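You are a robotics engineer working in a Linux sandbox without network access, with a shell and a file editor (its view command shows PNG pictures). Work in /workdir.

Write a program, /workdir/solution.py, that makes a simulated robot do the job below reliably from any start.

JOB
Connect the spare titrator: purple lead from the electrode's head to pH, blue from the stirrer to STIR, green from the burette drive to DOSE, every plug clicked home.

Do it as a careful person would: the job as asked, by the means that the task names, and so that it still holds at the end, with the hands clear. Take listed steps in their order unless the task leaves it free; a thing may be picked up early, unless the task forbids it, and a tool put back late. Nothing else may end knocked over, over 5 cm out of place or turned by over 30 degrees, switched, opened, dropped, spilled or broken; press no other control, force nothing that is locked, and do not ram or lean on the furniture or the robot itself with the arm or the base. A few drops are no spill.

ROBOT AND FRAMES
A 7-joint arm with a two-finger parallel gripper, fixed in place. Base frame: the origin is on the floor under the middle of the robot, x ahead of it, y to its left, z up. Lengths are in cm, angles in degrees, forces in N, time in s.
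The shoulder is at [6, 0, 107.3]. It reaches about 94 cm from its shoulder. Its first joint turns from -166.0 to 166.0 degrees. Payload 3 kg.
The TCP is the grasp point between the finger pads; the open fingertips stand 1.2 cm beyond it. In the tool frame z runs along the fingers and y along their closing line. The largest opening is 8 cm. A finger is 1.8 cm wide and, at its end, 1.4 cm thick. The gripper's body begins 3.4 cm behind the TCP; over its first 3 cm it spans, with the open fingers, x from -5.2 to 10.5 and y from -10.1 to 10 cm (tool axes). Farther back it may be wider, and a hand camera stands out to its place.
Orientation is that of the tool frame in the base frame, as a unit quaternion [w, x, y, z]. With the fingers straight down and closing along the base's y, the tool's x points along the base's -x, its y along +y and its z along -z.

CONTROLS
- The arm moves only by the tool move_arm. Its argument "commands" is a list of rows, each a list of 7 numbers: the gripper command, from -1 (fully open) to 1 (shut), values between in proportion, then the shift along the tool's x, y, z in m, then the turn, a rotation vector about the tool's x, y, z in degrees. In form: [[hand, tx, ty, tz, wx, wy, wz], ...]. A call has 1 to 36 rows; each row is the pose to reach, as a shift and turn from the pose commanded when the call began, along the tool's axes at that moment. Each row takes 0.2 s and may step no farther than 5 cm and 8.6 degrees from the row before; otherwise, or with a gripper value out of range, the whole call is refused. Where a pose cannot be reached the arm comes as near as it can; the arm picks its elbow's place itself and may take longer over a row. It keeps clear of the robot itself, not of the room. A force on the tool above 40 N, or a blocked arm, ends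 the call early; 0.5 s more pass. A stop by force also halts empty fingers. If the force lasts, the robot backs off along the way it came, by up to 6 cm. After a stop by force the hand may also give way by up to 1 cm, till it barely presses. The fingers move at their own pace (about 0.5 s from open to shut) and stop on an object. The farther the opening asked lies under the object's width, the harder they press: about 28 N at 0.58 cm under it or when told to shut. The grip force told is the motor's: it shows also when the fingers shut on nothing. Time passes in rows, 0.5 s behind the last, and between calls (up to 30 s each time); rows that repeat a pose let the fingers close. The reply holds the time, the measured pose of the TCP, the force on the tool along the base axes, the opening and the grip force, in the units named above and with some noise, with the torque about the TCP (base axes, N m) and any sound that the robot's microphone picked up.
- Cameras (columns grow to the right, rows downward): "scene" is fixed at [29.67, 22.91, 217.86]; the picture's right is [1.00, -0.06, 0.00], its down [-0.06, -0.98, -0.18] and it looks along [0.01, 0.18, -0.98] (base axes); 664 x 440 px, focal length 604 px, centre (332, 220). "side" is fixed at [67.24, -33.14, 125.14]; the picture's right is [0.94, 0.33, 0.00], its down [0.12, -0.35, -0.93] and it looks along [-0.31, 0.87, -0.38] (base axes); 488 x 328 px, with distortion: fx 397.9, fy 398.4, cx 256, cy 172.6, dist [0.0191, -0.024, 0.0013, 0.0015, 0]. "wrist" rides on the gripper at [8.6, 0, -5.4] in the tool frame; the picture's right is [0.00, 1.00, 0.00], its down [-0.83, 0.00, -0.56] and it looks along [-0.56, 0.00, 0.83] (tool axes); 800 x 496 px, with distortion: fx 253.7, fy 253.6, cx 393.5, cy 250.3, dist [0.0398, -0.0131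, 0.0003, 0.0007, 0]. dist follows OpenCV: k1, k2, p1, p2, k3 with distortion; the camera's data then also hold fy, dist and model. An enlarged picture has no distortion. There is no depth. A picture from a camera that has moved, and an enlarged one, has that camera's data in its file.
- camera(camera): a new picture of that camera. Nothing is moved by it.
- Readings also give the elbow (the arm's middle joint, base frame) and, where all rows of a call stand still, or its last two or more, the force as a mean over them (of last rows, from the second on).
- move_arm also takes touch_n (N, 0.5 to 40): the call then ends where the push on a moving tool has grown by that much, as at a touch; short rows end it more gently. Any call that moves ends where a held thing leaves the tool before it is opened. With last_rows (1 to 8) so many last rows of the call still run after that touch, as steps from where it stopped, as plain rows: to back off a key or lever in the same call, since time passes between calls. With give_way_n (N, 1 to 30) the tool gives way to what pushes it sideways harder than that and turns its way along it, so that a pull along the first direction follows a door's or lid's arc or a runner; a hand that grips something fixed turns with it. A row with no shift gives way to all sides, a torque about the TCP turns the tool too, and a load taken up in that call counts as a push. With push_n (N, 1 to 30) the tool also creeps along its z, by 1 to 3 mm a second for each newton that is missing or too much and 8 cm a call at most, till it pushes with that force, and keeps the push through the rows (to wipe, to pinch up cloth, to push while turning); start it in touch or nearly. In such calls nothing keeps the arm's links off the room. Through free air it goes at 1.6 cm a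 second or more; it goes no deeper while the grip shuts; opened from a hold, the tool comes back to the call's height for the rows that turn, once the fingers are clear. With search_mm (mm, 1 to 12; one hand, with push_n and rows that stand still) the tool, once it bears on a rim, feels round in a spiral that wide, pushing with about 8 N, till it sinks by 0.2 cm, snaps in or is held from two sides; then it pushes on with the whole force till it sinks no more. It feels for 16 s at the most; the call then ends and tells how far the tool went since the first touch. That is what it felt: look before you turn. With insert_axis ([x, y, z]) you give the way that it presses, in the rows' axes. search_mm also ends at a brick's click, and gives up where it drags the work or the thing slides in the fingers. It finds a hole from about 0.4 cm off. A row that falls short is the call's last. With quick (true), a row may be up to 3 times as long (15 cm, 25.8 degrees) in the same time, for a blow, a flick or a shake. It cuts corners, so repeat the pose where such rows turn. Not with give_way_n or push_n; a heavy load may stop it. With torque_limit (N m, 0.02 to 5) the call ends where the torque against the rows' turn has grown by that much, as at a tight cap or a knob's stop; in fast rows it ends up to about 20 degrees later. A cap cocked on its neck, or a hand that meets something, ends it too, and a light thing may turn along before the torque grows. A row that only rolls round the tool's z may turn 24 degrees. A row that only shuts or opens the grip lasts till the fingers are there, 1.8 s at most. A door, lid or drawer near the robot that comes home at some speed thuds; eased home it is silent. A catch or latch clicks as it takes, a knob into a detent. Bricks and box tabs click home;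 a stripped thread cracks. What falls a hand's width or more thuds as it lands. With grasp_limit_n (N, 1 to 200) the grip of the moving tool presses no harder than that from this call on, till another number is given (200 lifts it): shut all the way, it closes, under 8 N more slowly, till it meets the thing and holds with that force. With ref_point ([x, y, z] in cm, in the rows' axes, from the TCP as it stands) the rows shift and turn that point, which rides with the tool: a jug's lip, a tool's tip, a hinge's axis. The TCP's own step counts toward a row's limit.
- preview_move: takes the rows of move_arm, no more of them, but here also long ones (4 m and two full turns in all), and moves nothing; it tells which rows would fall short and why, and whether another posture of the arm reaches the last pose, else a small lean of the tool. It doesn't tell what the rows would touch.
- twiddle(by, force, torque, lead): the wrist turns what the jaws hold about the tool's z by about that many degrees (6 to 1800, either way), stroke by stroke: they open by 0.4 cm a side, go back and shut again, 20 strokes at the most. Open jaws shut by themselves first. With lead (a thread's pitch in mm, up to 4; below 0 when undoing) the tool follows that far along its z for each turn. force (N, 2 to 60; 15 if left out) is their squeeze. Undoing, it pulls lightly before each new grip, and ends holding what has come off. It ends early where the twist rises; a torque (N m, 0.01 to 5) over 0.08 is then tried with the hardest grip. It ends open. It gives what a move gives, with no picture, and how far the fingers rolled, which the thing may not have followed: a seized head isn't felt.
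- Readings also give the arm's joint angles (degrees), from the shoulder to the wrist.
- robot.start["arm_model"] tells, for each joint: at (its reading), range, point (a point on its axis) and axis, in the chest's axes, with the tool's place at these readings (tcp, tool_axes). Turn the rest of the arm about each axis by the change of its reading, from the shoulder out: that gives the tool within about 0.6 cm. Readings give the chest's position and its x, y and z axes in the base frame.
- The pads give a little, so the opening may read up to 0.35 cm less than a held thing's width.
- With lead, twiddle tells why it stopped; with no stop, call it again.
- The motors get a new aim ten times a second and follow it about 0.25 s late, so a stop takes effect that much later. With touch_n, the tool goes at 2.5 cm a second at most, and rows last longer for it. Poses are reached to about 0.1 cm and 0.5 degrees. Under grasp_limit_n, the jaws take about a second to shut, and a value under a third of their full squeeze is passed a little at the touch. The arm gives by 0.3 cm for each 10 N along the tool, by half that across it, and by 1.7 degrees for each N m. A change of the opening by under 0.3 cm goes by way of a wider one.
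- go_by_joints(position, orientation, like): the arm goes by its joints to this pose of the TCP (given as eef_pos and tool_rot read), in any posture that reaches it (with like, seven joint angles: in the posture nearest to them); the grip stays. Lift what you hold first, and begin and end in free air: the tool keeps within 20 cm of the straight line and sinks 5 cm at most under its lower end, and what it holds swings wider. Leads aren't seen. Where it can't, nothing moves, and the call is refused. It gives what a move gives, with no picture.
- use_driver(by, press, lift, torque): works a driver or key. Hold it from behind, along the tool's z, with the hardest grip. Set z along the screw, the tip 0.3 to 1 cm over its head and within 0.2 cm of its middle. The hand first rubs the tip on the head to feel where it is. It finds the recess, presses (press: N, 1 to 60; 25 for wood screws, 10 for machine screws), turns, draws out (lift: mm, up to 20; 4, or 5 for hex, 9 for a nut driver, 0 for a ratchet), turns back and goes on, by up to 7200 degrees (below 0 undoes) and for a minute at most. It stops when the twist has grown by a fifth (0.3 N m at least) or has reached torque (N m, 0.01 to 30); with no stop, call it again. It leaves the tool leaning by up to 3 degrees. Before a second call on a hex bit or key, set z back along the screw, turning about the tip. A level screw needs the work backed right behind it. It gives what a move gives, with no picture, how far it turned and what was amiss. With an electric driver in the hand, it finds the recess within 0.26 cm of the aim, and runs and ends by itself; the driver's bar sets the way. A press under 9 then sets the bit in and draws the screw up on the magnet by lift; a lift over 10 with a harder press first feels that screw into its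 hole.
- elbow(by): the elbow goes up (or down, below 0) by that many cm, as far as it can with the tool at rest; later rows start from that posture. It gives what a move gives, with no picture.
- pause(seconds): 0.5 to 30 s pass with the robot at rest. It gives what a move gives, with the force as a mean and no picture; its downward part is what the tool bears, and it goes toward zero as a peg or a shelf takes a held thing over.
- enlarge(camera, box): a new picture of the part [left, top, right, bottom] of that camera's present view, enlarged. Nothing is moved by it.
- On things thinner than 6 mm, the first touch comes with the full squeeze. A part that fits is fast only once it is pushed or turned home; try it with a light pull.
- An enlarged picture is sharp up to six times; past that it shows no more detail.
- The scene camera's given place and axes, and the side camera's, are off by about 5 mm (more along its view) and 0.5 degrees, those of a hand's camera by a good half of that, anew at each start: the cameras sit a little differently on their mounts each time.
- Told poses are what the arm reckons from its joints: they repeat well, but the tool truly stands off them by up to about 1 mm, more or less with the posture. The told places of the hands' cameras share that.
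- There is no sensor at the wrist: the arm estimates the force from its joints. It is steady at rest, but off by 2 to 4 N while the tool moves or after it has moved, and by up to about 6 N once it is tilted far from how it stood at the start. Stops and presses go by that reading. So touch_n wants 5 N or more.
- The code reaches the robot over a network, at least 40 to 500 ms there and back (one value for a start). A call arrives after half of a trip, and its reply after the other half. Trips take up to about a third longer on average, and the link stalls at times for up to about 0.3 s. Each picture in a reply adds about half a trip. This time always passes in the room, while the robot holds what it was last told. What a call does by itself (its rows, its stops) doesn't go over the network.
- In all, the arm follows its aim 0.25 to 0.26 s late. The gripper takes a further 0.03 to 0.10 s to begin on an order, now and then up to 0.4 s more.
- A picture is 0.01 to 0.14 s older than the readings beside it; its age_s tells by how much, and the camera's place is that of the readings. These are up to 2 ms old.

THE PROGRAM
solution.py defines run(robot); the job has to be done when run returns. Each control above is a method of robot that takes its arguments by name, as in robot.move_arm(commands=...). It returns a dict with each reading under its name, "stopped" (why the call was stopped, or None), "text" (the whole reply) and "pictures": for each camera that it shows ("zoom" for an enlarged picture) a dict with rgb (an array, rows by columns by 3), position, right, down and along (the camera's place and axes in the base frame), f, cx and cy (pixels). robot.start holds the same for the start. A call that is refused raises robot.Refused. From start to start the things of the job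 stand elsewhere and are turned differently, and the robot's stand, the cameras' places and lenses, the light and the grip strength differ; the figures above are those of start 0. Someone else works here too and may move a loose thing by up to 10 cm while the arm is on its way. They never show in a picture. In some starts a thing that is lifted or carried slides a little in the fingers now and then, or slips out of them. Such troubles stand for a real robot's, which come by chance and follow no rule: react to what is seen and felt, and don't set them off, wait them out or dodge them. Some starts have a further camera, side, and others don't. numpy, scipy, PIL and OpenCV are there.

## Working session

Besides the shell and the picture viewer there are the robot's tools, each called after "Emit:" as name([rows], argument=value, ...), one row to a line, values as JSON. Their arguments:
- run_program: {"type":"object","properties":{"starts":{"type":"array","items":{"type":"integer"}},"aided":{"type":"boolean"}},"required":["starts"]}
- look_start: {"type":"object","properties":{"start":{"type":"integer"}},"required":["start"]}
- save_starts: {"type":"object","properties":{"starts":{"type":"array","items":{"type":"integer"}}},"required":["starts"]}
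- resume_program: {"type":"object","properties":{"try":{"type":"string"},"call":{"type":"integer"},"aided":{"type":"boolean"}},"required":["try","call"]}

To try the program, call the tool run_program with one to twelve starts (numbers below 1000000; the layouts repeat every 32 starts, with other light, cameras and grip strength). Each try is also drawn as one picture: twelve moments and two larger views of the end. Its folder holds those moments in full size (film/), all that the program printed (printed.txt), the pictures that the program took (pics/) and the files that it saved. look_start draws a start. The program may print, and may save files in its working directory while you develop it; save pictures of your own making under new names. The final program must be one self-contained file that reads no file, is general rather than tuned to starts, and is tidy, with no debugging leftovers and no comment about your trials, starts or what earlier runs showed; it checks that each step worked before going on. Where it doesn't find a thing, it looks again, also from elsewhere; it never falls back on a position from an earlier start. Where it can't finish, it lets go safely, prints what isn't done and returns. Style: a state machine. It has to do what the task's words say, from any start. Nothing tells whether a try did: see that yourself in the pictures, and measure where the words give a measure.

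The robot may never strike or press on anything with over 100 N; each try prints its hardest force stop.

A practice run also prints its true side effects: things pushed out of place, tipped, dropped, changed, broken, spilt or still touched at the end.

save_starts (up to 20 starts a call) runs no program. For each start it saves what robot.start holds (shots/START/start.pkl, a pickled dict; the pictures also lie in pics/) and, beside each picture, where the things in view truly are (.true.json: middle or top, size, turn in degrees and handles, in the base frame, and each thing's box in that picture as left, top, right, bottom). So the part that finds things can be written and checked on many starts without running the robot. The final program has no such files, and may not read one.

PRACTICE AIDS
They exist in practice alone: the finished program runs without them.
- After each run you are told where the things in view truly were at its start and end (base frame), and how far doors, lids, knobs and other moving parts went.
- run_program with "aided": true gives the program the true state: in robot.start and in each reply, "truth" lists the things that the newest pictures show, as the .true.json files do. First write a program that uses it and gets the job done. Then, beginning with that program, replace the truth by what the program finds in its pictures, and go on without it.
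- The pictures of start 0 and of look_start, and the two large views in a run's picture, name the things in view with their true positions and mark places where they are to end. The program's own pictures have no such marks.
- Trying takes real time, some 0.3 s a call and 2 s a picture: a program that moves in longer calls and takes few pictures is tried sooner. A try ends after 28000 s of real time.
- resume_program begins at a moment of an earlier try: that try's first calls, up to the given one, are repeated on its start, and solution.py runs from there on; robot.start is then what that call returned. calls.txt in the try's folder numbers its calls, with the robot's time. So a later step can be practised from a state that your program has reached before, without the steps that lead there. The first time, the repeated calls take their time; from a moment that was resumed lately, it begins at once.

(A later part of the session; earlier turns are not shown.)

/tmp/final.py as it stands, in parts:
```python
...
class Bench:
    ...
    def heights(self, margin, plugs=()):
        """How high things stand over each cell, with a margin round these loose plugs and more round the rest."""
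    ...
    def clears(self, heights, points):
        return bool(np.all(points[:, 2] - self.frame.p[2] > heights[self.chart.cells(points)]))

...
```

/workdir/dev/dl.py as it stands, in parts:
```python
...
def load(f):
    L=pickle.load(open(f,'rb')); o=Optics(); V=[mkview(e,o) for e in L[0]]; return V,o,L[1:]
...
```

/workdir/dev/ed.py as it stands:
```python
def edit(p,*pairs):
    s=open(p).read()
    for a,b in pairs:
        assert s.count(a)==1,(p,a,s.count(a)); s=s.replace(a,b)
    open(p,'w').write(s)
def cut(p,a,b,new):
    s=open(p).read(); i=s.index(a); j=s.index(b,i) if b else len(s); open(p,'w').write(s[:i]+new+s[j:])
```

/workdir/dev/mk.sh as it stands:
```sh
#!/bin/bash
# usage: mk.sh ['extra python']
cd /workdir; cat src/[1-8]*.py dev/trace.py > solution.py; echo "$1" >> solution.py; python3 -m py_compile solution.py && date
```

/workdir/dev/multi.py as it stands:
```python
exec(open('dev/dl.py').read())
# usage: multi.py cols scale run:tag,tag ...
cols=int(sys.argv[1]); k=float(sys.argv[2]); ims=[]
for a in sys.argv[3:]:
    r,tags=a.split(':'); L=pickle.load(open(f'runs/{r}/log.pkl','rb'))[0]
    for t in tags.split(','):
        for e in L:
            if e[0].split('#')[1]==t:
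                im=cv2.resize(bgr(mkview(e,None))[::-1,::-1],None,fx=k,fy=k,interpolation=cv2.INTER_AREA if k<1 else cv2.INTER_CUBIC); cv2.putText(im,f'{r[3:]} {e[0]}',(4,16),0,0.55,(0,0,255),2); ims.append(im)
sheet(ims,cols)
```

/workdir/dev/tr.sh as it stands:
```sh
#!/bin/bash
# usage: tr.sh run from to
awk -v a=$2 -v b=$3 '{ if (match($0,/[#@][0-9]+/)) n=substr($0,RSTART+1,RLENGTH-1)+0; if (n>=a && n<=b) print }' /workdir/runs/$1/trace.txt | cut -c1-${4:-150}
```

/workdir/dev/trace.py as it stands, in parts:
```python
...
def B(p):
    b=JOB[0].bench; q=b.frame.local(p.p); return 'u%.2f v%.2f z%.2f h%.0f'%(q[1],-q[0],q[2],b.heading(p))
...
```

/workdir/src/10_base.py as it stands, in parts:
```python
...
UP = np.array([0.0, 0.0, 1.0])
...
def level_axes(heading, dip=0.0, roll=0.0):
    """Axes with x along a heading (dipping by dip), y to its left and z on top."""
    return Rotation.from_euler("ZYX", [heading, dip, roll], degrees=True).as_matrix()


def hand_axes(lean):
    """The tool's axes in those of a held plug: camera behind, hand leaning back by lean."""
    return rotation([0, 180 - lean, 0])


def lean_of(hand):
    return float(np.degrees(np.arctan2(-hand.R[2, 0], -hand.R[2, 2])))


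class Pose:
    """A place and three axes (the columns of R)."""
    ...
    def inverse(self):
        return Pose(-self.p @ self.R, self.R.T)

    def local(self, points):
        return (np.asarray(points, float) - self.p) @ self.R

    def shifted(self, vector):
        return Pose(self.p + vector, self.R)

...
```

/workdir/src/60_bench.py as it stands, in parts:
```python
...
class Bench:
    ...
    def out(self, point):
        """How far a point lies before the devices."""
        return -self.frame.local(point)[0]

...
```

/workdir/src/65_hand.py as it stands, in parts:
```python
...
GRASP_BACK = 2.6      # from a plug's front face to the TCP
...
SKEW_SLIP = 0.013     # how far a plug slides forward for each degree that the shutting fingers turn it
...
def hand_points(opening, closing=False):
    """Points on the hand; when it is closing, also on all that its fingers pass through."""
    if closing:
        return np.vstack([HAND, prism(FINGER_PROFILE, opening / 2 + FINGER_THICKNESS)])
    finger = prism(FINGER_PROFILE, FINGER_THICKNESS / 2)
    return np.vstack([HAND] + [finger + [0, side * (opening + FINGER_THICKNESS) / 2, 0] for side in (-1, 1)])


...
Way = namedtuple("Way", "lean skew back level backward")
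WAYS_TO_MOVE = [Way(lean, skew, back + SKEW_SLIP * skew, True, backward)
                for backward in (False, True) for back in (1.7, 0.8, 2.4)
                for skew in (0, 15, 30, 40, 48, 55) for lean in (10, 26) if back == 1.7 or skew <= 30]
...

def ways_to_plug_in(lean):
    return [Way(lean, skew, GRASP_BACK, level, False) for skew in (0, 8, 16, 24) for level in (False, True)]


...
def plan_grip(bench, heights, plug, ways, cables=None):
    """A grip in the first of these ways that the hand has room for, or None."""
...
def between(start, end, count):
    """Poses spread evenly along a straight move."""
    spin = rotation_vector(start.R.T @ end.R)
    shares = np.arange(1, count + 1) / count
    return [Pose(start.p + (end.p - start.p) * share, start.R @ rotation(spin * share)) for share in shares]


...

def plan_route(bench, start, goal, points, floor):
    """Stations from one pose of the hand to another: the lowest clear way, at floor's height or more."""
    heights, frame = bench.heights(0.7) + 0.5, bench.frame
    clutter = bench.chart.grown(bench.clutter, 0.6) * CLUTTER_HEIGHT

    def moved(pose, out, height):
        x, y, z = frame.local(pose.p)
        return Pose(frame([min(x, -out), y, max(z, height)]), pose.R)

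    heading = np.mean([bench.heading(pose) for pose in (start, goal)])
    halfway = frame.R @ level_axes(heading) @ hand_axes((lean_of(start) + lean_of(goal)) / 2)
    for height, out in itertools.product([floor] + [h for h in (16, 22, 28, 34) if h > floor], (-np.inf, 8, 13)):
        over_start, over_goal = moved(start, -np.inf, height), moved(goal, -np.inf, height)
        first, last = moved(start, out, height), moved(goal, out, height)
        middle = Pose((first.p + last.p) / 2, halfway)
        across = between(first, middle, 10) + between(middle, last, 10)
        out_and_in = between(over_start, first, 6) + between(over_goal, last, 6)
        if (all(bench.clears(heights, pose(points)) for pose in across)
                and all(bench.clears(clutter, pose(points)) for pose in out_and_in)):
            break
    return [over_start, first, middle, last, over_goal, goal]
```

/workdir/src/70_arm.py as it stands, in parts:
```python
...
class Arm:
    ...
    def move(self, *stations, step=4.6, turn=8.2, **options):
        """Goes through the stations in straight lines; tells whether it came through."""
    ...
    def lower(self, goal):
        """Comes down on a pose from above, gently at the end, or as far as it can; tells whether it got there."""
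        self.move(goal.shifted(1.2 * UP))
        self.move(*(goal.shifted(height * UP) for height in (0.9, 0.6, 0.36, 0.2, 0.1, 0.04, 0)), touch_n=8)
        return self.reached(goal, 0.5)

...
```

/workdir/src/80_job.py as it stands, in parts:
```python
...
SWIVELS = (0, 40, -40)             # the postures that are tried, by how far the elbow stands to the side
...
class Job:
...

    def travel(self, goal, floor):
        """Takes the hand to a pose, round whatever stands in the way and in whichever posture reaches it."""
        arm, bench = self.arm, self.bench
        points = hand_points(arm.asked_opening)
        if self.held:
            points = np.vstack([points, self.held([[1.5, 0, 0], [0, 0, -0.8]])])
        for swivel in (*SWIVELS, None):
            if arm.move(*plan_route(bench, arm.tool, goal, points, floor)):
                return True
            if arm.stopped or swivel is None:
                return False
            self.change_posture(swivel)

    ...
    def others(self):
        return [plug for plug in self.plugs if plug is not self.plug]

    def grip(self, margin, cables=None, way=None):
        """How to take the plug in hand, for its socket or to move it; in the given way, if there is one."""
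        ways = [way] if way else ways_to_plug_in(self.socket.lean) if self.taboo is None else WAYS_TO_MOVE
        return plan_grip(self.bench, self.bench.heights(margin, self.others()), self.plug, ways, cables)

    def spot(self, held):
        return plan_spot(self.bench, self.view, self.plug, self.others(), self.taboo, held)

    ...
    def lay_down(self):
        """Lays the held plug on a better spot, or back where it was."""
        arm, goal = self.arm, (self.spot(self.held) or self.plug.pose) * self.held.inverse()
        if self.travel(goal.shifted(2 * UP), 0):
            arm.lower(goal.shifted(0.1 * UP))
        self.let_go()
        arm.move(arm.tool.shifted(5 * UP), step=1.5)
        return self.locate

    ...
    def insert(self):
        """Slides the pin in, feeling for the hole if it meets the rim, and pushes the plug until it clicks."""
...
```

Emit:
run_program(starts=[189,221,167,142,146,149,152,139])

```text
start 189: the program ran to its end; ended at 292 s after 187 calls; force stops 0; side effects: none; picture: runs/058_start189/film.png
truly, at the start (base frame, cm): green lead middle [24.6, 37.0, 74.3]; green plug middle [7.5, 51.6, 74.6], turned 49.0 degrees; green plug middle [41.5, 22.2, 74.6], turned -131.0 degrees; blue lead middle [16.4, 52.6, 74.3]; blue plug middle [-1.3, 66.5, 74.7], turned 51.0 degrees; blue plug middle [32.9, 37.6, 74.7], turned -143.0 degrees; purple lead middle [25.9, 46.2, 74.4]; purple plug middle [6.6, 59.2, 74.7], turned 78.0 degrees; purple plug middle [44.1, 30.3, 74.7], turned -125.0 degrees
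truly, at the end (base frame, cm): green lead middle [35.6, 31.5, 76.5]; green plug middle [37.3, 45.8, 79.0], turned -45.0 degrees; green plug middle [49.7, 33.4, 79.0], turned -45.0 degrees; blue lead middle [20.2, 52.2, 77.2]; blue plug middle [18.0, 65.4, 79.0], turned -45.0 degrees; blue plug middle [33.9, 49.5, 79.0], turned 135.0 degrees; purple lead middle [22.9, 61.0, 84.9]; purple plug middle [22.8, 70.2, 94.5], turned -43.0 degrees; purple plug middle [30.2, 52.9, 79.0], turned -45.0 degrees; green case middle [56.8, 10.1, 74.8], turned -51.0 degrees; tin middle [62.8, 16.1, 74.8], turned -30.0 degrees
truly, parts that move: mailer left inner wall turns from 90 (shut) to 0 (open) degrees: 0 at the start, 0 to 0 on the way, 0 at the end; mailer left wall top turns from 90 (shut) to 0 (open) degrees: 0 at the start, 0 to 0 on the way, 0 at the end; mailer left outer wall turns from 90 (shut) to 0 (open) degrees: 0 at the start, 0 to 0 on the way, 0 at the end; mailer left back ear turns from 90 (shut) to 0 (open) degrees: 0 at the start, 0 to 0 on the way, 0 at the end
 | pH@15 mvg@25 OK | head@52 mvp@63 OK | rrer@91 OK | STIR@111 OK | rive@132 OK | DOSE@153 OK END cpu 21 MB 426 plugged [1, 1, 1, 1, 1, 1]

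start 221: the program ran to its end; ended at 331 s after 188 calls; force stops 0; side effects: none; picture: runs/058_start221/film.png
truly, at the start (base frame, cm): green lead middle [24.6, 37.0, 74.3]; green plug middle [7.5, 51.6, 74.6], turned 49.0 degrees; green plug middle [41.5, 22.2, 74.6], turned -131.0 degrees; blue lead middle [16.4, 52.6, 74.3]; blue plug middle [-1.3, 66.5, 74.7], turned 51.0 degrees; blue plug middle [32.9, 37.6, 74.7], turned -143.0 degrees; purple lead middle [25.9, 46.2, 74.4]; purple plug middle [6.6, 59.2, 74.7], turned 78.0 degrees; purple plug middle [44.1, 30.3, 74.7], turned -125.0 degrees; green case middle [56.8, 10.1, 74.8], turned -51.0 degrees; white flask middle [51.4, 3.6, 74.9], turned -37.0 degrees; tin middle [62.8, 16.1, 74.8], turned -30.0 degrees; mailer left inner wall middle [67.1, 1.2, 74.1], turned to 0.0 degrees (shut 90.0, open 0.0)
truly, at the end (base frame, cm): green lead middle [35.6, 31.5, 76.5]; green plug middle [37.3, 45.8, 79.0], turned -45.0 degrees; green plug middle [49.7, 33.4, 79.0], turned -45.0 degrees; blue lead middle [20.1, 52.6, 77.1]; blue plug middle [18.0, 65.4, 79.0], turned -45.0 degrees; blue plug middle [33.9, 49.5, 79.0], turned 136.0 degrees; purple lead middle [22.9, 61.2, 85.0]; purple plug middle [22.8, 70.2, 94.5], turned -47.0 degrees; purple plug middle [30.2, 52.9, 79.0], turned -45.0 degrees; green case middle [56.8, 10.1, 74.8], turned -51.0 degrees; tin middle [62.8, 16.1, 74.8], turned -30.0 degrees
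truly, parts that move: mailer left inner wall turns from 90 (shut) to 0 (open) degrees: 0 at the start, 0 to 0 on the way, 0 at the end; mailer left wall top turns from 90 (shut) to 0 (open) degrees: 0 at the start, 0 to 0 on the way, 0 at the end; mailer left outer wall turns from 90 (shut) to 0 (open) degrees: 0 at the start, 0 to 0 on the way, 0 at the end; mailer left back ear turns from 90 (shut) to 0 (open) degrees: 0 at the start, 0 to 0 on the way, 0 at the end
 | pH@15 mvg@25 OK | head@52 mvp@62 OK | rrer@90 OK | STIR@112 OK | rive@133 OK | DOSE@154 OK END cpu 22 MB 426 plugged [1, 1, 1, 1, 1, 1]

start 167: the program ran to its end; ended at 300 s after 222 calls; force stops 0; side effects: none; picture: runs/058_start167/film.png
truly, at the start (base frame, cm): green lead middle [43.7, 39.0, 74.3]; green plug middle [27.2, 54.3, 74.6], turned 47.0 degrees; green plug middle [59.8, 23.4, 74.6], turned -133.0 degrees; blue lead middle [42.1, 59.6, 74.3]; blue plug middle [25.0, 74.3, 74.7], turned 52.0 degrees; blue plug middle [59.8, 45.8, 74.7], turned -127.0 degrees; purple lead middle [51.4, 50.1, 74.4]; purple plug middle [29.8, 59.2, 74.7], turned 84.0 degrees; purple plug middle [69.4, 33.9, 74.7], turned -134.0 degrees
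truly, at the end (base frame, cm): green lead middle [53.2, 35.1, 76.5]; green plug middle [55.0, 49.3, 79.0], turned -45.0 degrees; green plug middle [67.3, 36.9, 79.0], turned -45.0 degrees; blue lead middle [35.9, 53.3, 76.5]; blue plug middle [35.7, 69.0, 79.0], turned -45.0 degrees; blue plug middle [51.6, 53.0, 78.9], turned -46.0 degrees; purple lead middle [40.8, 66.0, 85.9]; purple plug middle [40.5, 73.8, 94.5], turned -82.0 degrees; purple plug middle [47.9, 56.4, 78.9], turned -45.0 degrees; green case middle [74.5, 13.7, 74.8], turned -51.0 degrees; tin middle [80.5, 19.7, 74.8], turned -30.0 degrees
truly, parts that move: mailer left inner wall turns from 90 (shut) to 0 (open) degrees: 0 at the start, 0 to 0 on the way, 0 at the end; mailer left wall top turns from 90 (shut) to 0 (open) degrees: 0 at the start, 0 to 0 on the way, 0 at the end; mailer left outer wall turns from 90 (shut) to 0 (open) degrees: 0 at the start, 0 to 0 on the way, 0 at the end; mailer left back ear turns from 90 (shut) to 0 (open) degrees: 0 at the start, 0 to 0 on the way, 0 at the end
 | pH@15 rakp@17 rakp@24 mvp@40 OK | head@66 OK | rrer@89 mvb@99 OK | STIR@124 rakb@126 mvb@142 OK | rive@167 OK | DOSE@188 OK END cpu 27 MB 426 plugged [1, 1, 1, 1, 1, 1]

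start 142: the program ran to its end; ended at 649 s after 358 calls; force stops 0; side effects: none; picture: runs/058_start142/film.png
truly, at the start (base frame, cm): green lead middle [44.5, 5.9, 74.3]; green plug middle [42.3, 27.8, 74.6], turned 16.0 degrees; green plug middle [42.7, -16.5, 74.6], turned 174.0 degrees; blue lead middle [48.5, 22.0, 74.4]; blue plug middle [48.9, 44.4, 74.7], turned 9.0 degrees; blue plug middle [46.5, -0.5, 74.7], turned -178.0 degrees; purple lead middle [51.7, 13.8, 74.3]; purple plug middle [46.1, 37.6, 74.7], turned 15.0 degrees; purple plug middle [56.3, -10.2, 74.7], turned -168.0 degrees
truly, at the end (base frame, cm): green lead middle [47.6, -1.6, 76.6]; green plug middle [58.7, 6.0, 79.0], turned -90.0 degrees; green plug middle [58.7, -11.5, 79.0], turned -90.0 degrees; blue lead middle [50.7, 17.4, 78.4]; blue plug middle [59.0, 33.4, 79.0], turned 92.0 degrees; blue plug middle [59.0, 11.0, 79.0], turned 90.0 degrees; purple lead middle [59.4, 27.7, 84.7]; purple plug middle [65.8, 33.5, 94.5], turned -177.0 degrees; purple plug middle [58.8, 16.0, 79.0], turned -91.0 degrees; green case middle [47.3, -33.0, 74.8], turned -96.0 degrees; tin middle [55.8, -33.0, 74.8], turned -75.0 degrees
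truly, parts that move: mailer left inner wall turns from 90 (shut) to 0 (open) degrees: 0 at the start, 0 to 0 on the way, 0 at the end; mailer left wall top turns from 90 (shut) to 0 (open) degrees: 0 at the start, 0 to 0 on the way, 0 at the end; mailer left outer wall turns from 90 (shut) to 0 (open) degrees: 0 at the start, 0 to 0 on the way, 0 at the end; mailer left front ear turns from 90 (shut) to 0 (open) degrees: -0 at the start, -0 to -0 on the way, -0 at the end; mailer left back ear turns from 90 (shut) to 0 (open) degrees: 0 at the start, 0 to 0 on the way, 0 at the end
 | pH@15 mvp@26 OK | head@52 OK(#73 short;JOINTS) | rrer@77 rakb@81 rakb@92 rakb@103 rakb@110 mvg@125 rakb@134 mvg@149 rakb@162 mvg@177 rakb@190 rakb@199 loc | STIR@204 mvg@214 OK | rrer@240 loc tow@242 rakb@252 loc tow@265 loc tow@275 OK | rive@304 OK | DOSE@325 OK END cpu 48 MB 426 plugged [1, 1, 1, 1, 1, 1]

start 146: the program ran to its end; ended at 340 s after 235 calls; force stops 0; side effects: leads greena on the floor; leads greenb on the floor; picture: runs/058_start146/film.png
truly, at the start (base frame, cm): green lead middle [31.4, 35.6, 74.3]; green plug middle [15.5, 51.5, 74.6], turned 45.0 degrees; green plug middle [47.0, 19.5, 74.6], turned -135.0 degrees; blue lead middle [30.4, 54.4, 74.3]; blue plug middle [16.5, 71.7, 74.7], turned 51.0 degrees; blue plug middle [43.7, 36.3, 74.7], turned -134.0 degrees; purple lead middle [33.4, 52.5, 74.4]; purple plug middle [13.9, 67.2, 74.7], turned 48.0 degrees; purple plug middle [51.9, 36.5, 74.7], turned -130.0 degrees
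truly, at the end (base frame, cm): green lead middle [42.6, 6.5, 0.8]; green plug middle [44.4, -14.6, 0.8], turned 40.0 degrees; green plug middle [31.3, 25.3, 0.8], turned 175.0 degrees; blue lead middle [25.2, 49.7, 76.5]; blue plug middle [25.1, 65.4, 79.0], turned -45.0 degrees; blue plug middle [41.0, 49.5, 78.9], turned -45.0 degrees; purple lead middle [30.3, 60.7, 86.5]; purple plug middle [29.9, 70.2, 94.5], turned -167.0 degrees; purple plug middle [37.3, 52.9, 78.9], turned -45.0 degrees; green case middle [63.8, 10.1, 74.8], turned -51.0 degrees; tin middle [69.9, 16.1, 74.8], turned -30.0 degrees
truly, parts that move: mailer left inner wall turns from 90 (shut) to 0 (open) degrees: 0 at the start, 0 to 0 on the way, 0 at the end; mailer left wall top turns from 90 (shut) to 0 (open) degrees: 0 at the start, 0 to 0 on the way, 0 at the end
Not done: the green lead isn't home in the burette drive.
Not done: the green lead isn't home in DOSE.
 | pH@15 rakp@17 OK | head@43 mvp@54(thud, thud) OK | rrer@82 mvb@92 OK | STIR@118 loc mea gra lif car aim ins(#134 touch) bac car aim INS rel che | rive@146 loc | DOSE@156 loc | rive@166 loc | DOSE@176 loc ins che che che che ins | rive@194 loc | DOSE@204 loc | rive@214 loc | DOSE@224 loc ins fin rep cpu 43 MB 426 plugged [1, 1, 1, 1, 0, 0]

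start 149: the program ran to its end; ended at 343 s after 236 calls; force stops 0; side effects: none; picture: runs/058_start149/film.png
truly, at the start (base frame, cm): green lead middle [40.0, 30.8, 74.3]; green plug middle [22.4, 44.8, 74.6], turned 51.0 degrees; green plug middle [57.3, 16.5, 74.6], turned -129.0 degrees; blue lead middle [36.4, 48.6, 74.3]; blue plug middle [23.1, 67.0, 74.7], turned 35.0 degrees; blue plug middle [49.3, 30.0, 74.7], turned -144.0 degrees; purple lead middle [38.8, 39.7, 74.3]; purple plug middle [17.7, 52.0, 74.7], turned 59.0 degrees; purple plug middle [59.8, 27.1, 74.7], turned -121.0 degrees
truly, at the end (base frame, cm): green lead middle [49.7, 24.4, 76.5]; green plug middle [51.5, 38.7, 79.0], turned -45.0 degrees; green plug middle [63.8, 26.3, 79.0], turned -45.0 degrees; blue lead middle [33.6, 45.8, 77.1]; blue plug middle [32.2, 58.3, 79.0], turned 134.0 degrees; blue plug middle [48.1, 42.4, 79.0], turned 135.0 degrees; purple lead middle [37.5, 53.8, 84.4]; purple plug middle [37.0, 63.1, 94.5], turned -5.0 degrees; purple plug middle [44.4, 45.8, 79.0], turned -45.0 degrees; green case middle [70.9, 3.0, 74.8], turned -51.0 degrees; tin middle [76.9, 9.1, 74.8], turned -30.0 degrees
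truly, parts that move: mailer left inner wall turns from 90 (shut) to 0 (open) degrees: 0 at the start, 0 to 0 on the way, 0 at the end; mailer left wall top turns from 90 (shut) to 0 (open) degrees: 0 at the start, 0 to 0 on the way, 0 at the end; mailer left outer wall turns from 90 (shut) to 0 (open) degrees: 0 at the start, 0 to 0 on the way, 0 at the end; mailer left front ear turns from 90 (shut) to 0 (open) degrees: -0 at the start, -0 to -0 on the way, -0 at the end; mailer left back ear turns from 90 (shut) to 0 (open) degrees: 0 at the start, 0 to 0 on the way, 0 at the end
 | pH@15 rakp@17 OK | head@43 mvg@54 loc mea gra lif car aim ins(#76 touch) bac car aim INS rel che | rrer@89 rakb@91 rakb@98 rakb@105 rakb@112 rakb@119 OK | STIR@144 mvb@155 OK | rive@181 OK | DOSE@202 OK END cpu 34 MB 426 plugged [1, 1, 1, 1, 1, 1]

start 152: the program ran to its end; ended at 304 s after 172 calls; force stops 0; side effects: none; picture: runs/058_start152/film.png
truly, at the start (base frame, cm): green lead middle [35.6, 43.1, 74.3]; green plug middle [17.9, 56.9, 74.6], turned 52.0 degrees; green plug middle [53.1, 29.0, 74.6], turned -128.0 degrees; blue lead middle [25.3, 57.1, 74.3]; blue plug middle [9.2, 73.1, 74.7], turned 45.0 degrees; blue plug middle [41.1, 40.8, 74.7], turned -135.0 degrees; purple lead middle [32.0, 56.3, 74.3]; purple plug middle [15.0, 73.9, 74.7], turned 43.0 degrees; purple plug middle [48.7, 38.4, 74.7], turned -137.0 degrees
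truly, at the end (base frame, cm): green lead middle [41.2, 41.8, 76.4]; green plug middle [44.3, 52.9, 79.0], turned -45.0 degrees; green plug middle [56.7, 40.5, 79.0], turned -45.0 degrees; blue lead middle [27.8, 55.6, 76.6]; blue plug middle [25.1, 72.4, 79.0], turned -44.0 degrees; blue plug middle [41.0, 56.6, 79.0], turned -45.0 degrees; purple lead middle [30.3, 68.9, 86.0]; purple plug middle [29.9, 77.3, 94.5], turned -76.0 degrees; purple plug middle [37.3, 60.0, 79.0], turned -45.0 degrees; green case middle [63.8, 17.2, 74.8], turned -51.0 degrees; tin middle [69.9, 23.2, 74.8], turned -30.0 degrees
truly, parts that move: mailer left inner wall turns from 90 (shut) to 0 (open) degrees: 0 at the start, 0 to 0 on the way, 0 at the end; mailer left wall top turns from 90 (shut) to 0 (open) degrees: 0 at the start, 0 to 0 on the way, 0 at the end; mailer left outer wall turns from 90 (shut) to 0 (open) degrees: 0 at the start, 0 to 0 on the way, 0 at the end; mailer left front ear turns from 90 (shut) to 0 (open) degrees: -0 at the start, -0 to -0 on the way, -0 at the end; mailer left back ear turns from 90 (shut) to 0 (open) degrees: 0 at the start, 0 to 0 on the way, 0 at the end
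 | pH@15 OK | head@37 mvp@48 OK | rrer@76 OK | STIR@98 OK | rive@118 OK | DOSE@139 loc mea gra lif car aim ins(#154 touch;feel;snap) rel che END cpu 20 MB 426 plugged [1, 1, 1, 1, 1, 1]

start 139: the program ran to its end; ended at 294 s after 199 calls; force stops 0; side effects: none; picture: runs/058_start139/film.png
truly, at the start (base frame, cm): green lead middle [44.3, 1.4, 74.3]; green plug middle [42.8, 23.8, 74.6], turned 3.0 degrees; green plug middle [45.3, -21.0, 74.6], turned -177.0 degrees; blue lead middle [55.0, 12.0, 74.3]; blue plug middle [61.0, 33.9, 74.7], turned -16.0 degrees; blue plug middle [48.5, -9.8, 74.7], turned 164.0 degrees; purple lead middle [55.8, -2.5, 74.3]; purple plug middle [57.3, 21.9, 74.7], turned -3.0 degrees; purple plug middle [53.9, -26.9, 74.7], turned 176.0 degrees
truly, at the end (base frame, cm): green lead middle [48.5, -9.9, 76.3]; green plug middle [58.8, -4.0, 79.0], turned -90.0 degrees; green plug middle [58.8, -21.5, 79.0], turned -90.0 degrees; blue lead middle [49.4, 9.2, 76.8]; blue plug middle [59.0, 23.5, 79.0], turned -90.0 degrees; blue plug middle [59.0, 1.0, 79.0], turned -88.0 degrees; purple lead middle [59.0, 18.4, 85.1]; purple plug middle [65.8, 23.5, 94.5], turned 12.0 degrees; purple plug middle [58.7, 6.1, 79.0], turned -92.0 degrees; green case middle [47.3, -43.0, 74.8], turned -96.0 degrees; tin middle [55.8, -43.0, 74.8], turned -75.0 degrees
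truly, parts that move: mailer left inner wall turns from 90 (shut) to 0 (open) degrees: 0 at the start, 0 to 0 on the way, 0 at the end; mailer left outer wall turns from 90 (shut) to 0 (open) degrees: 0 at the start, 0 to 0 on the way, 0 at the end; mailer left wall top turns from 90 (shut) to 0 (open) degrees: 0 at the start, 0 to 0 on the way, 0 at the end; mailer left back ear turns from 90 (shut) to 0 (open) degrees: 0 at the start, 0 to 0 on the way, 0 at the end
 | pH@15 rakp@17 OK | head@43 mvp@54 OK | rrer@82 rakb@84 rakb@91 rakb@98 OK | STIR@124 OK | rive@145 OK | DOSE@166 loc mea gra lif car aim ins(feel;snap) rel che END cpu 26 MB 426 plugged [1, 1, 1, 1, 1, 1]
```

```bash
cd /workdir && dev/tr.sh 058_start146 43 60 100; python3 -W ignore dev/multi.py 2 0.8 058_start146:17,24,45,61
```

```text
choose @43 pH 
locate @43 the electrode's head 
   #44 t63 move 2 u-4.09 v9.99 z26.86 h-0 F [-1, -1, -1] w 2.78 [67, -2, -15, 130, -1, 51, 8]   
measure @45 the electrode's head purple u33.41 v6.76 z0.65 h76
   #46 t66 move 9 u32.15 v7.34 z19.87 h36 F [-1, 0, 1] w 3.79 [82, 29, 1, 99, -1, 48, 3]   
     fit_lying_plug u33.23 v6.76 z0.66 h75 dip -0.1 seen 0.98
grasp @47 the electrode's head 
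   #48 t68 move 4 u31.47 v8.13 z3.90 h35 F [-2, -1, 0] w 3.79 [84, 43, 0, 105, -1, 22, 5]   
     fit_lying_plug u33.23 v6.79 z0.72 h75 dip -0.5 seen 0.74
   #50 t70 move 1 u31.60 v7.26 z2.66 h35 F [-1, 0, 0] w 3.79 [83, 46, 0, 102, -1, 22, 4]   
   #51 t72 move 7 u31.53 v7.20 z1.54 h35 F [-2, -1, 1] w 3.79 [82, 47, 0, 101, -1, 22, 4]   
   #52 t74 move 2 u31.53 v7.20 z1.55 h35 F [-2, -1, 1] w 1.34 [82, 47, 0, 101, -1, 22, 4]   
   #53 t76 move 2 u31.53 v7.19 z1.54 h35 F [-2, -1, 1] w 1.27 [82, 47, 0, 101, -1, 22, 4]   
lift @53 the electrode's head 
   #54 t76 move 2 u31.53 v7.21 z3.54 h35 F [-1, -1, 0] w 1.27 [82, 44, 0, 102, -1, 23, 4]   
lay_down @54 the electrode's head 
     plan_spot purple u33.23 v6.79 z0.72 h75 -> u33.19 v10.67 z0.65 h70
   #55 t79 move 9 u31.10 v11.34 z3.47 h70 F [-3, -1, 0] w 1.27 [70, 42, 14, 109, -9, 22, -27] thud, 
   #56 t80 move 1 u31.11 v11.36 z2.83 h70 F [-2, -2, 0] w 1.27 [70, 42, 14, 110, -9, 21, -27]   
   #57 t82 move 7 u31.06 v11.38 z1.56 h70 F [-1, -1, 1] w 1.27 [70, 44, 14, 109, -10, 20, -27]   
   #58 t83 move 2 u31.06 v11.38 z1.56 h70 F [-1, -1, 0] w 2.77 [70, 44, 13, 108, -10, 21, -27]   
   #59 t85 move 4 u31.05 v11.43 z6.45 h70 F [-1, -1, -1] w 2.77 [68, 38, 16, 111, -9, 25, -27]   
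locate @59 the electrode's head 
   #60 t88 move 14 u13.88 v10.02 z27.03 h-0 F [-1, 0, 0] w 2.77 [62, 6, 9, 120, -1, 54, 26]   
```

View /workdir/view/a.png

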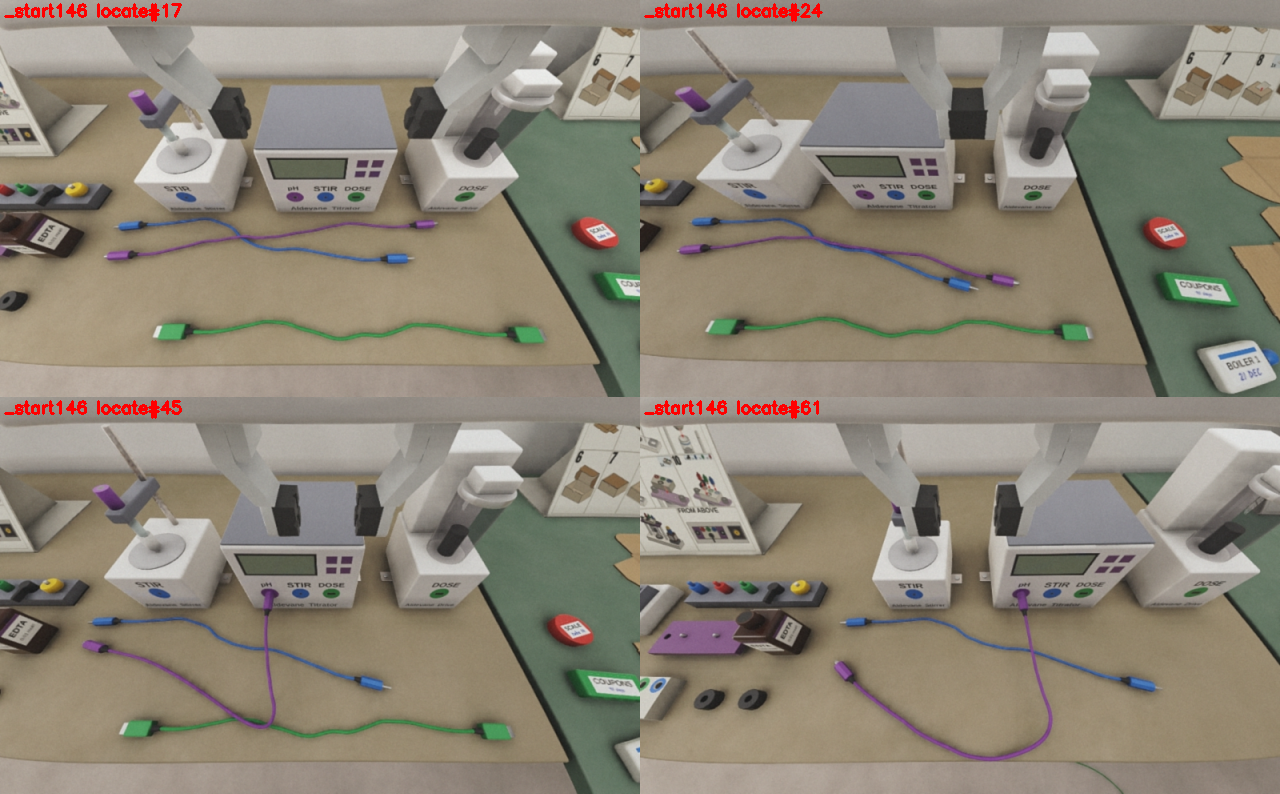

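```bash
cd /workdir && dev/mk.sh "RESUME=('058_start146',45); MAXSTEPS=3"
```

```text
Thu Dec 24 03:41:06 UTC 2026
```

Emit:
resume_program(try="058_start146", call=45)

```text
start 146: the program ran to its end; ended at 75 s after 9 calls; force stops 0; side effects: leads purplea is still touched; picture: runs/059_start146/film.png
truly, at the start (base frame, cm): green lead middle [31.4, 35.6, 74.3]; green plug middle [15.5, 51.5, 74.6], turned 45.0 degrees; green plug middle [47.0, 19.5, 74.6], turned -135.0 degrees; blue lead middle [30.4, 54.4, 74.3]; blue plug middle [16.5, 71.7, 74.7], turned 51.0 degrees; blue plug middle [43.7, 36.3, 74.7], turned -134.0 degrees; purple lead middle [33.4, 52.5, 74.4]; purple plug middle [13.9, 67.2, 74.7], turned 48.0 degrees; purple plug middle [51.9, 36.5, 74.7], turned -130.0 degrees
truly, at the end (base frame, cm): green lead middle [31.1, 35.4, 74.3]; green plug middle [15.3, 51.5, 74.6], turned 39.0 degrees; green plug middle [47.0, 19.5, 74.6], turned -135.0 degrees; blue lead middle [29.8, 53.7, 74.3]; blue plug middle [16.6, 71.8, 74.7], turned 48.0 degrees; blue plug middle [40.5, 33.7, 74.7], turned -149.0 degrees; purple lead middle [22.3, 50.3, 76.4]; purple plug middle [14.5, 68.6, 76.7], turned -12.0 degrees; purple plug middle [37.3, 52.9, 78.9], turned -45.0 degrees; square titrant bottle middle [7.6, 76.2, 78.4], turned -45.0 degrees; head thumb nut middle [0.9, 70.9, 74.8], turned -45.0 degrees; vent filter middle [13.3, 82.9, 76.8], turned -45.0 degrees; valve lever middle [9.5, 85.3, 76.3], turned -45.0 degrees; head thumb nut middle [-3.3, 75.2, 74.8], turned -45.0 degrees; green hose union middle [7.1, 89.2, 77.0], turned -45.0 degrees; union holder middle [7.1, 89.2, 75.1], turned -45.0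 degrees
truly, parts that move: mailer left inner wall turns from 90 (shut) to 0 (open) degrees: 0 at the start, 0 to 0 on the way, 0 at the end
mea gra lif cpu 1 MB 169 plugged [1, 0, 0, 0, 0, 0]
```

```bash
cd /workdir && diff -rq old/src_057 src; cat > dev/t_lay.py <<'E'
import sys,glob,pickle,zlib,types,numpy as np,collections
src=''.join(open(f).read() for f in sorted(glob.glob('/workdir/src/[1-8]*.py')))+open('/workdir/dev/trace.py').read()
m=types.ModuleType('<run_path>'); sys.modules['<run_path>']=m; exec(src,m.__dict__)
C=collections.Counter()
for run in sys.argv[1:]:
    S=pickle.load(open(f'{run}/states.pkl','rb'))
    for n,(b,name) in sorted(S.items()):
        if name not in('lay_down','measure'): continue
        j=pickle.loads(zlib.decompress(b)); bench=j.bench; m.JOB[0]=j
        if name=='measure':
            if j.socket.upright and j.taboo is not None and j.plug.colour=='purple':
                ways=[m.Way(25,s,1.7+m.SKEW_SLIP*s,l,False) for s in (16,24,32,40,48) for l in (False,True)]
                g=m.plan_grip(bench,bench.heights(.3,j.others()),j.plug,ways)
                C['head direct skew %s'%(g and g.way.skew)]+=1
            continue
        goal=((j.spot(j.held) or j.plug.pose)*j.held.inverse()).shifted(2*m.UP)
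        pts=np.vstack([m.hand_points(j.arm.asked_opening),j.held([[1.5,0,0],[0,0,-.8]])])
        R=m.plan_route(bench,j.arm.tool,goal,pts,0)
        if bench.frame.local(j.arm.tool.p)[2]>6: continue
        exc=max(bench.out(p.p) for p in R)-max(bench.out(goal.p),bench.out(j.arm.tool.p)); up=max(bench.frame.local(p.p)[2] for p in R)
        C['detour out' if exc>.3 else 'over' if up>8 else 'direct' if len(R)<6 else 'plain']+=1
        if '146' in run: print(n,[m.B(p) for p in R])
print(sorted(C.items()))
E
python3 -W ignore dev/t_lay.py runs/047_* runs/048_* runs/055_* runs/058_* 2>&1 | tail
```

```text
54 ['u31.53 v7.21 z3.54 h35', 'u31.53 v13.00 z3.54 h35', 'u31.30 v13.00 z3.51 h52', 'u31.07 v13.00 z3.47 h70', 'u31.07 v11.36 z3.47 h70', 'u31.07 v11.36 z3.47 h70']
92 ['u32.56 v2.78 z3.50 h92', 'u32.56 v13.00 z3.50 h92', 'u32.58 v13.00 z3.47 h80', 'u32.60 v13.00 z3.43 h67', 'u32.60 v10.91 z3.43 h67', 'u32.60 v10.91 z3.43 h67']
[('detour out', 22), ('head direct skew 32', 4), ('head direct skew 40', 3), ('head direct skew 48', 5), ('head direct skew None', 10), ('plain', 55)]
```

```bash
cd /workdir && python3 - <<'E'
import sys; sys.path.insert(0,'dev')
from ed import *
edit('src/65_hand.py',
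('''def ways_to_plug_in(lean):
    return [Way(lean, skew, GRASP_BACK, level, False) for skew in (0, 8, 16, 24) for level in (False, True)]
''','''def ways_to_plug_in(lean, upright=False):
    """For a socket in a panel, a plug must be held by its very end; for an upright one it may be taken more askew."""
    holds = [(skew, GRASP_BACK) for skew in (0, 8, 16, 24)]
    holds += [(skew, 1.7 + SKEW_SLIP * skew) for skew in (32, 40, 48) if upright]
    return [Way(lean, skew, back, level, False) for skew, back in holds for level in (False, True)]
'''),
('''def plan_route(bench, start, goal, points, floor):
''','''def halfway_axes(bench, start, goal):
    """The hand's axes halfway through its turn from one pose to another, going round the way the wrist can."""
    heading = np.mean([bench.heading(pose) for pose in (start, goal)])
    return bench.frame.R @ level_axes(heading) @ hand_axes((lean_of(start) + lean_of(goal)) / 2)


def plan_shift(bench, start, goal, points):
    """Stations for a low move with a plug, or None.

    The hand turns as early as the devices allow and makes no detour, which would thrust the cable toward the edge.
    """
    heights, halfway = bench.heights(0.1), halfway_axes(bench, start, goal)
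    for share in (0.5, 0.65, 0.8, 1.0):
        middle = Pose(start.p + share * (goal.p - start.p), halfway)
        passed = between(start, middle, 6)[1:] + between(middle, goal, 6)
        if all(bench.clears(heights, pose(points)) for pose in passed):
            return [middle, goal]
    return None


def plan_route(bench, start, goal, points, floor):
'''),
('''    heading = np.mean([bench.heading(pose) for pose in (start, goal)])
    halfway = frame.R @ level_axes(heading) @ hand_axes((lean_of(start) + lean_of(goal)) / 2)
    for height''','''    halfway = halfway_axes(bench, start, goal)
    for height'''))
edit('src/80_job.py',
('''    def travel(self, goal, floor):
        """Takes the hand to a pose, round whatever stands in the way and in whichever posture reaches it."""
        arm, bench = self.arm, self.bench
        points = hand_points(arm.asked_opening)
        if self.held:
            points = np.vstack([points, self.held([[1.5, 0, 0], [0, 0, -0.8]])])
        for swivel in (*SWIVELS, None):
            if arm.move(*plan_route(bench, arm.tool, goal, points, floor)):
''','''    def moving_points(self):
        """Points on the hand and on the nose of the plug that it holds."""
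        points = hand_points(self.arm.asked_opening)
        return np.vstack([points, self.held([[1.5, 0, 0], [0, 0, -0.8]])]) if self.held else points

    def travel(self, goal, floor):
        """Takes the hand to a pose, round whatever stands in the way and in whichever posture reaches it."""
        arm = self.arm
        for swivel in (*SWIVELS, None):
            if arm.move(*plan_route(self.bench, arm.tool, goal, self.moving_points(), floor)):
'''),
('''        ways = [way] if way else ways_to_plug_in(self.socket.lean) if self.taboo is None else WAYS_TO_MOVE
        return plan_grip(self.bench, self.bench.heights(margin, self.others()), self.plug, ways, cables)
''','''        ways = ways_to_plug_in(self.socket.lean, self.socket.upright) if self.taboo is None else WAYS_TO_MOVE
        heights = self.bench.heights(margin, self.others())
        return plan_grip(self.bench, heights, self.plug, [way] if way else ways, cables)
'''),
('''        if self.travel(goal.shifted(2 * UP), 0):
            arm.lower(goal.shifted(0.1 * UP))
''','''        over = goal.shifted(2 * UP)
        shift = arm.tool.p[2] < over.p[2] + 4 and plan_shift(self.bench, arm.tool, over, self.moving_points())
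        if (shift and arm.move(*shift, step=1.0, turn=5)) or self.travel(over, 0):
            arm.lower(goal.shifted(0.1 * UP))
'''))
edit('dev/t_lay.py',("R=m.plan_route(bench,j.arm.tool,goal,pts,0)","R=m.plan_shift(bench,j.arm.tool,goal,pts) or m.plan_route(bench,j.arm.tool,goal,pts,0)"),
("C['head direct skew %s'%(g and g.way.skew)]+=1","C['head direct skew %s'%(g and g.way.skew)]+=1; g and print(run,n,g.way.skew,end='; ')"))
E
python3 -W ignore dev/t_lay.py runs/047_* runs/048_* runs/055_* runs/058_* 2>&1 | tail; dev/mk.sh "RESUME=('058_start146',54); MAXSTEPS=1"
```

```text
runs/047_start116 68 40; runs/047_start118 45 48; runs/047_start118 58 32; runs/047_start119 74 40; runs/047_start120 37 48; runs/047_start168 38 32; runs/048_start123 77 32; runs/055_start131 45 48; runs/055_start134 53 48; runs/055_start137 37 32; runs/058_start146 45 40; 54 ['u31.23 v9.90 z3.50 h52', 'u31.07 v11.36 z3.47 h70']
92 ['u32.56 v2.78 z3.50 h92', 'u32.56 v13.00 z3.50 h92', 'u32.58 v13.00 z3.47 h80', 'u32.60 v13.00 z3.43 h67', 'u32.60 v10.91 z3.43 h67', 'u32.60 v10.91 z3.43 h67']
runs/058_start152 39 48; [('detour out', 2), ('direct', 75), ('head direct skew 32', 4), ('head direct skew 40', 3), ('head direct skew 48', 5), ('head direct skew None', 10)]
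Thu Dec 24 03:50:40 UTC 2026
```

Emit:
resume_program(try="058_start146", call=54)

```text
start 146: the program ran to its end; ended at 85 s after 5 calls; force stops 0; side effects: none; picture: runs/060_start146/film.png
truly, at the start (base frame, cm): green lead middle [31.4, 35.6, 74.3]; green plug middle [15.5, 51.5, 74.6], turned 45.0 degrees; green plug middle [47.0, 19.5, 74.6], turned -135.0 degrees; blue lead middle [30.4, 54.4, 74.3]; blue plug middle [16.5, 71.7, 74.7], turned 51.0 degrees; blue plug middle [43.7, 36.3, 74.7], turned -134.0 degrees; purple lead middle [33.4, 52.5, 74.4]; purple plug middle [13.9, 67.2, 74.7], turned 48.0 degrees; purple plug middle [51.9, 36.5, 74.7], turned -130.0 degrees
truly, at the end (base frame, cm): green lead middle [30.8, 35.0, 74.3]; green plug middle [15.3, 51.2, 74.6], turned 32.0 degrees; green plug middle [47.0, 19.5, 74.6], turned -135.0 degrees; blue lead middle [29.8, 53.7, 74.3]; blue plug middle [16.6, 71.8, 74.7], turned 48.0 degrees; blue plug middle [40.5, 33.7, 74.7], turned -149.0 degrees; purple lead middle [22.1, 48.5, 76.0]; purple plug middle [11.4, 65.4, 74.7], turned 16.0 degrees; purple plug middle [37.3, 52.9, 78.9], turned -45.0 degrees; square titrant bottle middle [7.6, 76.2, 78.4], turned -45.0 degrees; head thumb nut middle [0.9, 70.9, 74.8], turned -45.0 degrees; vent filter middle [13.3, 82.9, 76.8], turned -45.0 degrees; head thumb nut middle [-3.3, 75.2, 74.8], turned -45.0 degrees; valve lever middle [9.5, 85.3, 76.3], turned -45.0 degrees; green hose union middle [7.1, 89.2, 77.0], turned -45.0 degrees; head plate middle [-1.4, 85.6, 75.8], turned -45.0 degrees
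layp@54 cpu 0 MB 156 plugged [1, 0, 0, 0, 0, 0]
```

```bash
cd /workdir && rm -rf old/src_060 && cp -r src old/src_060 && dev/mk.sh
```

```text
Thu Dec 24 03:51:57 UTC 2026
```

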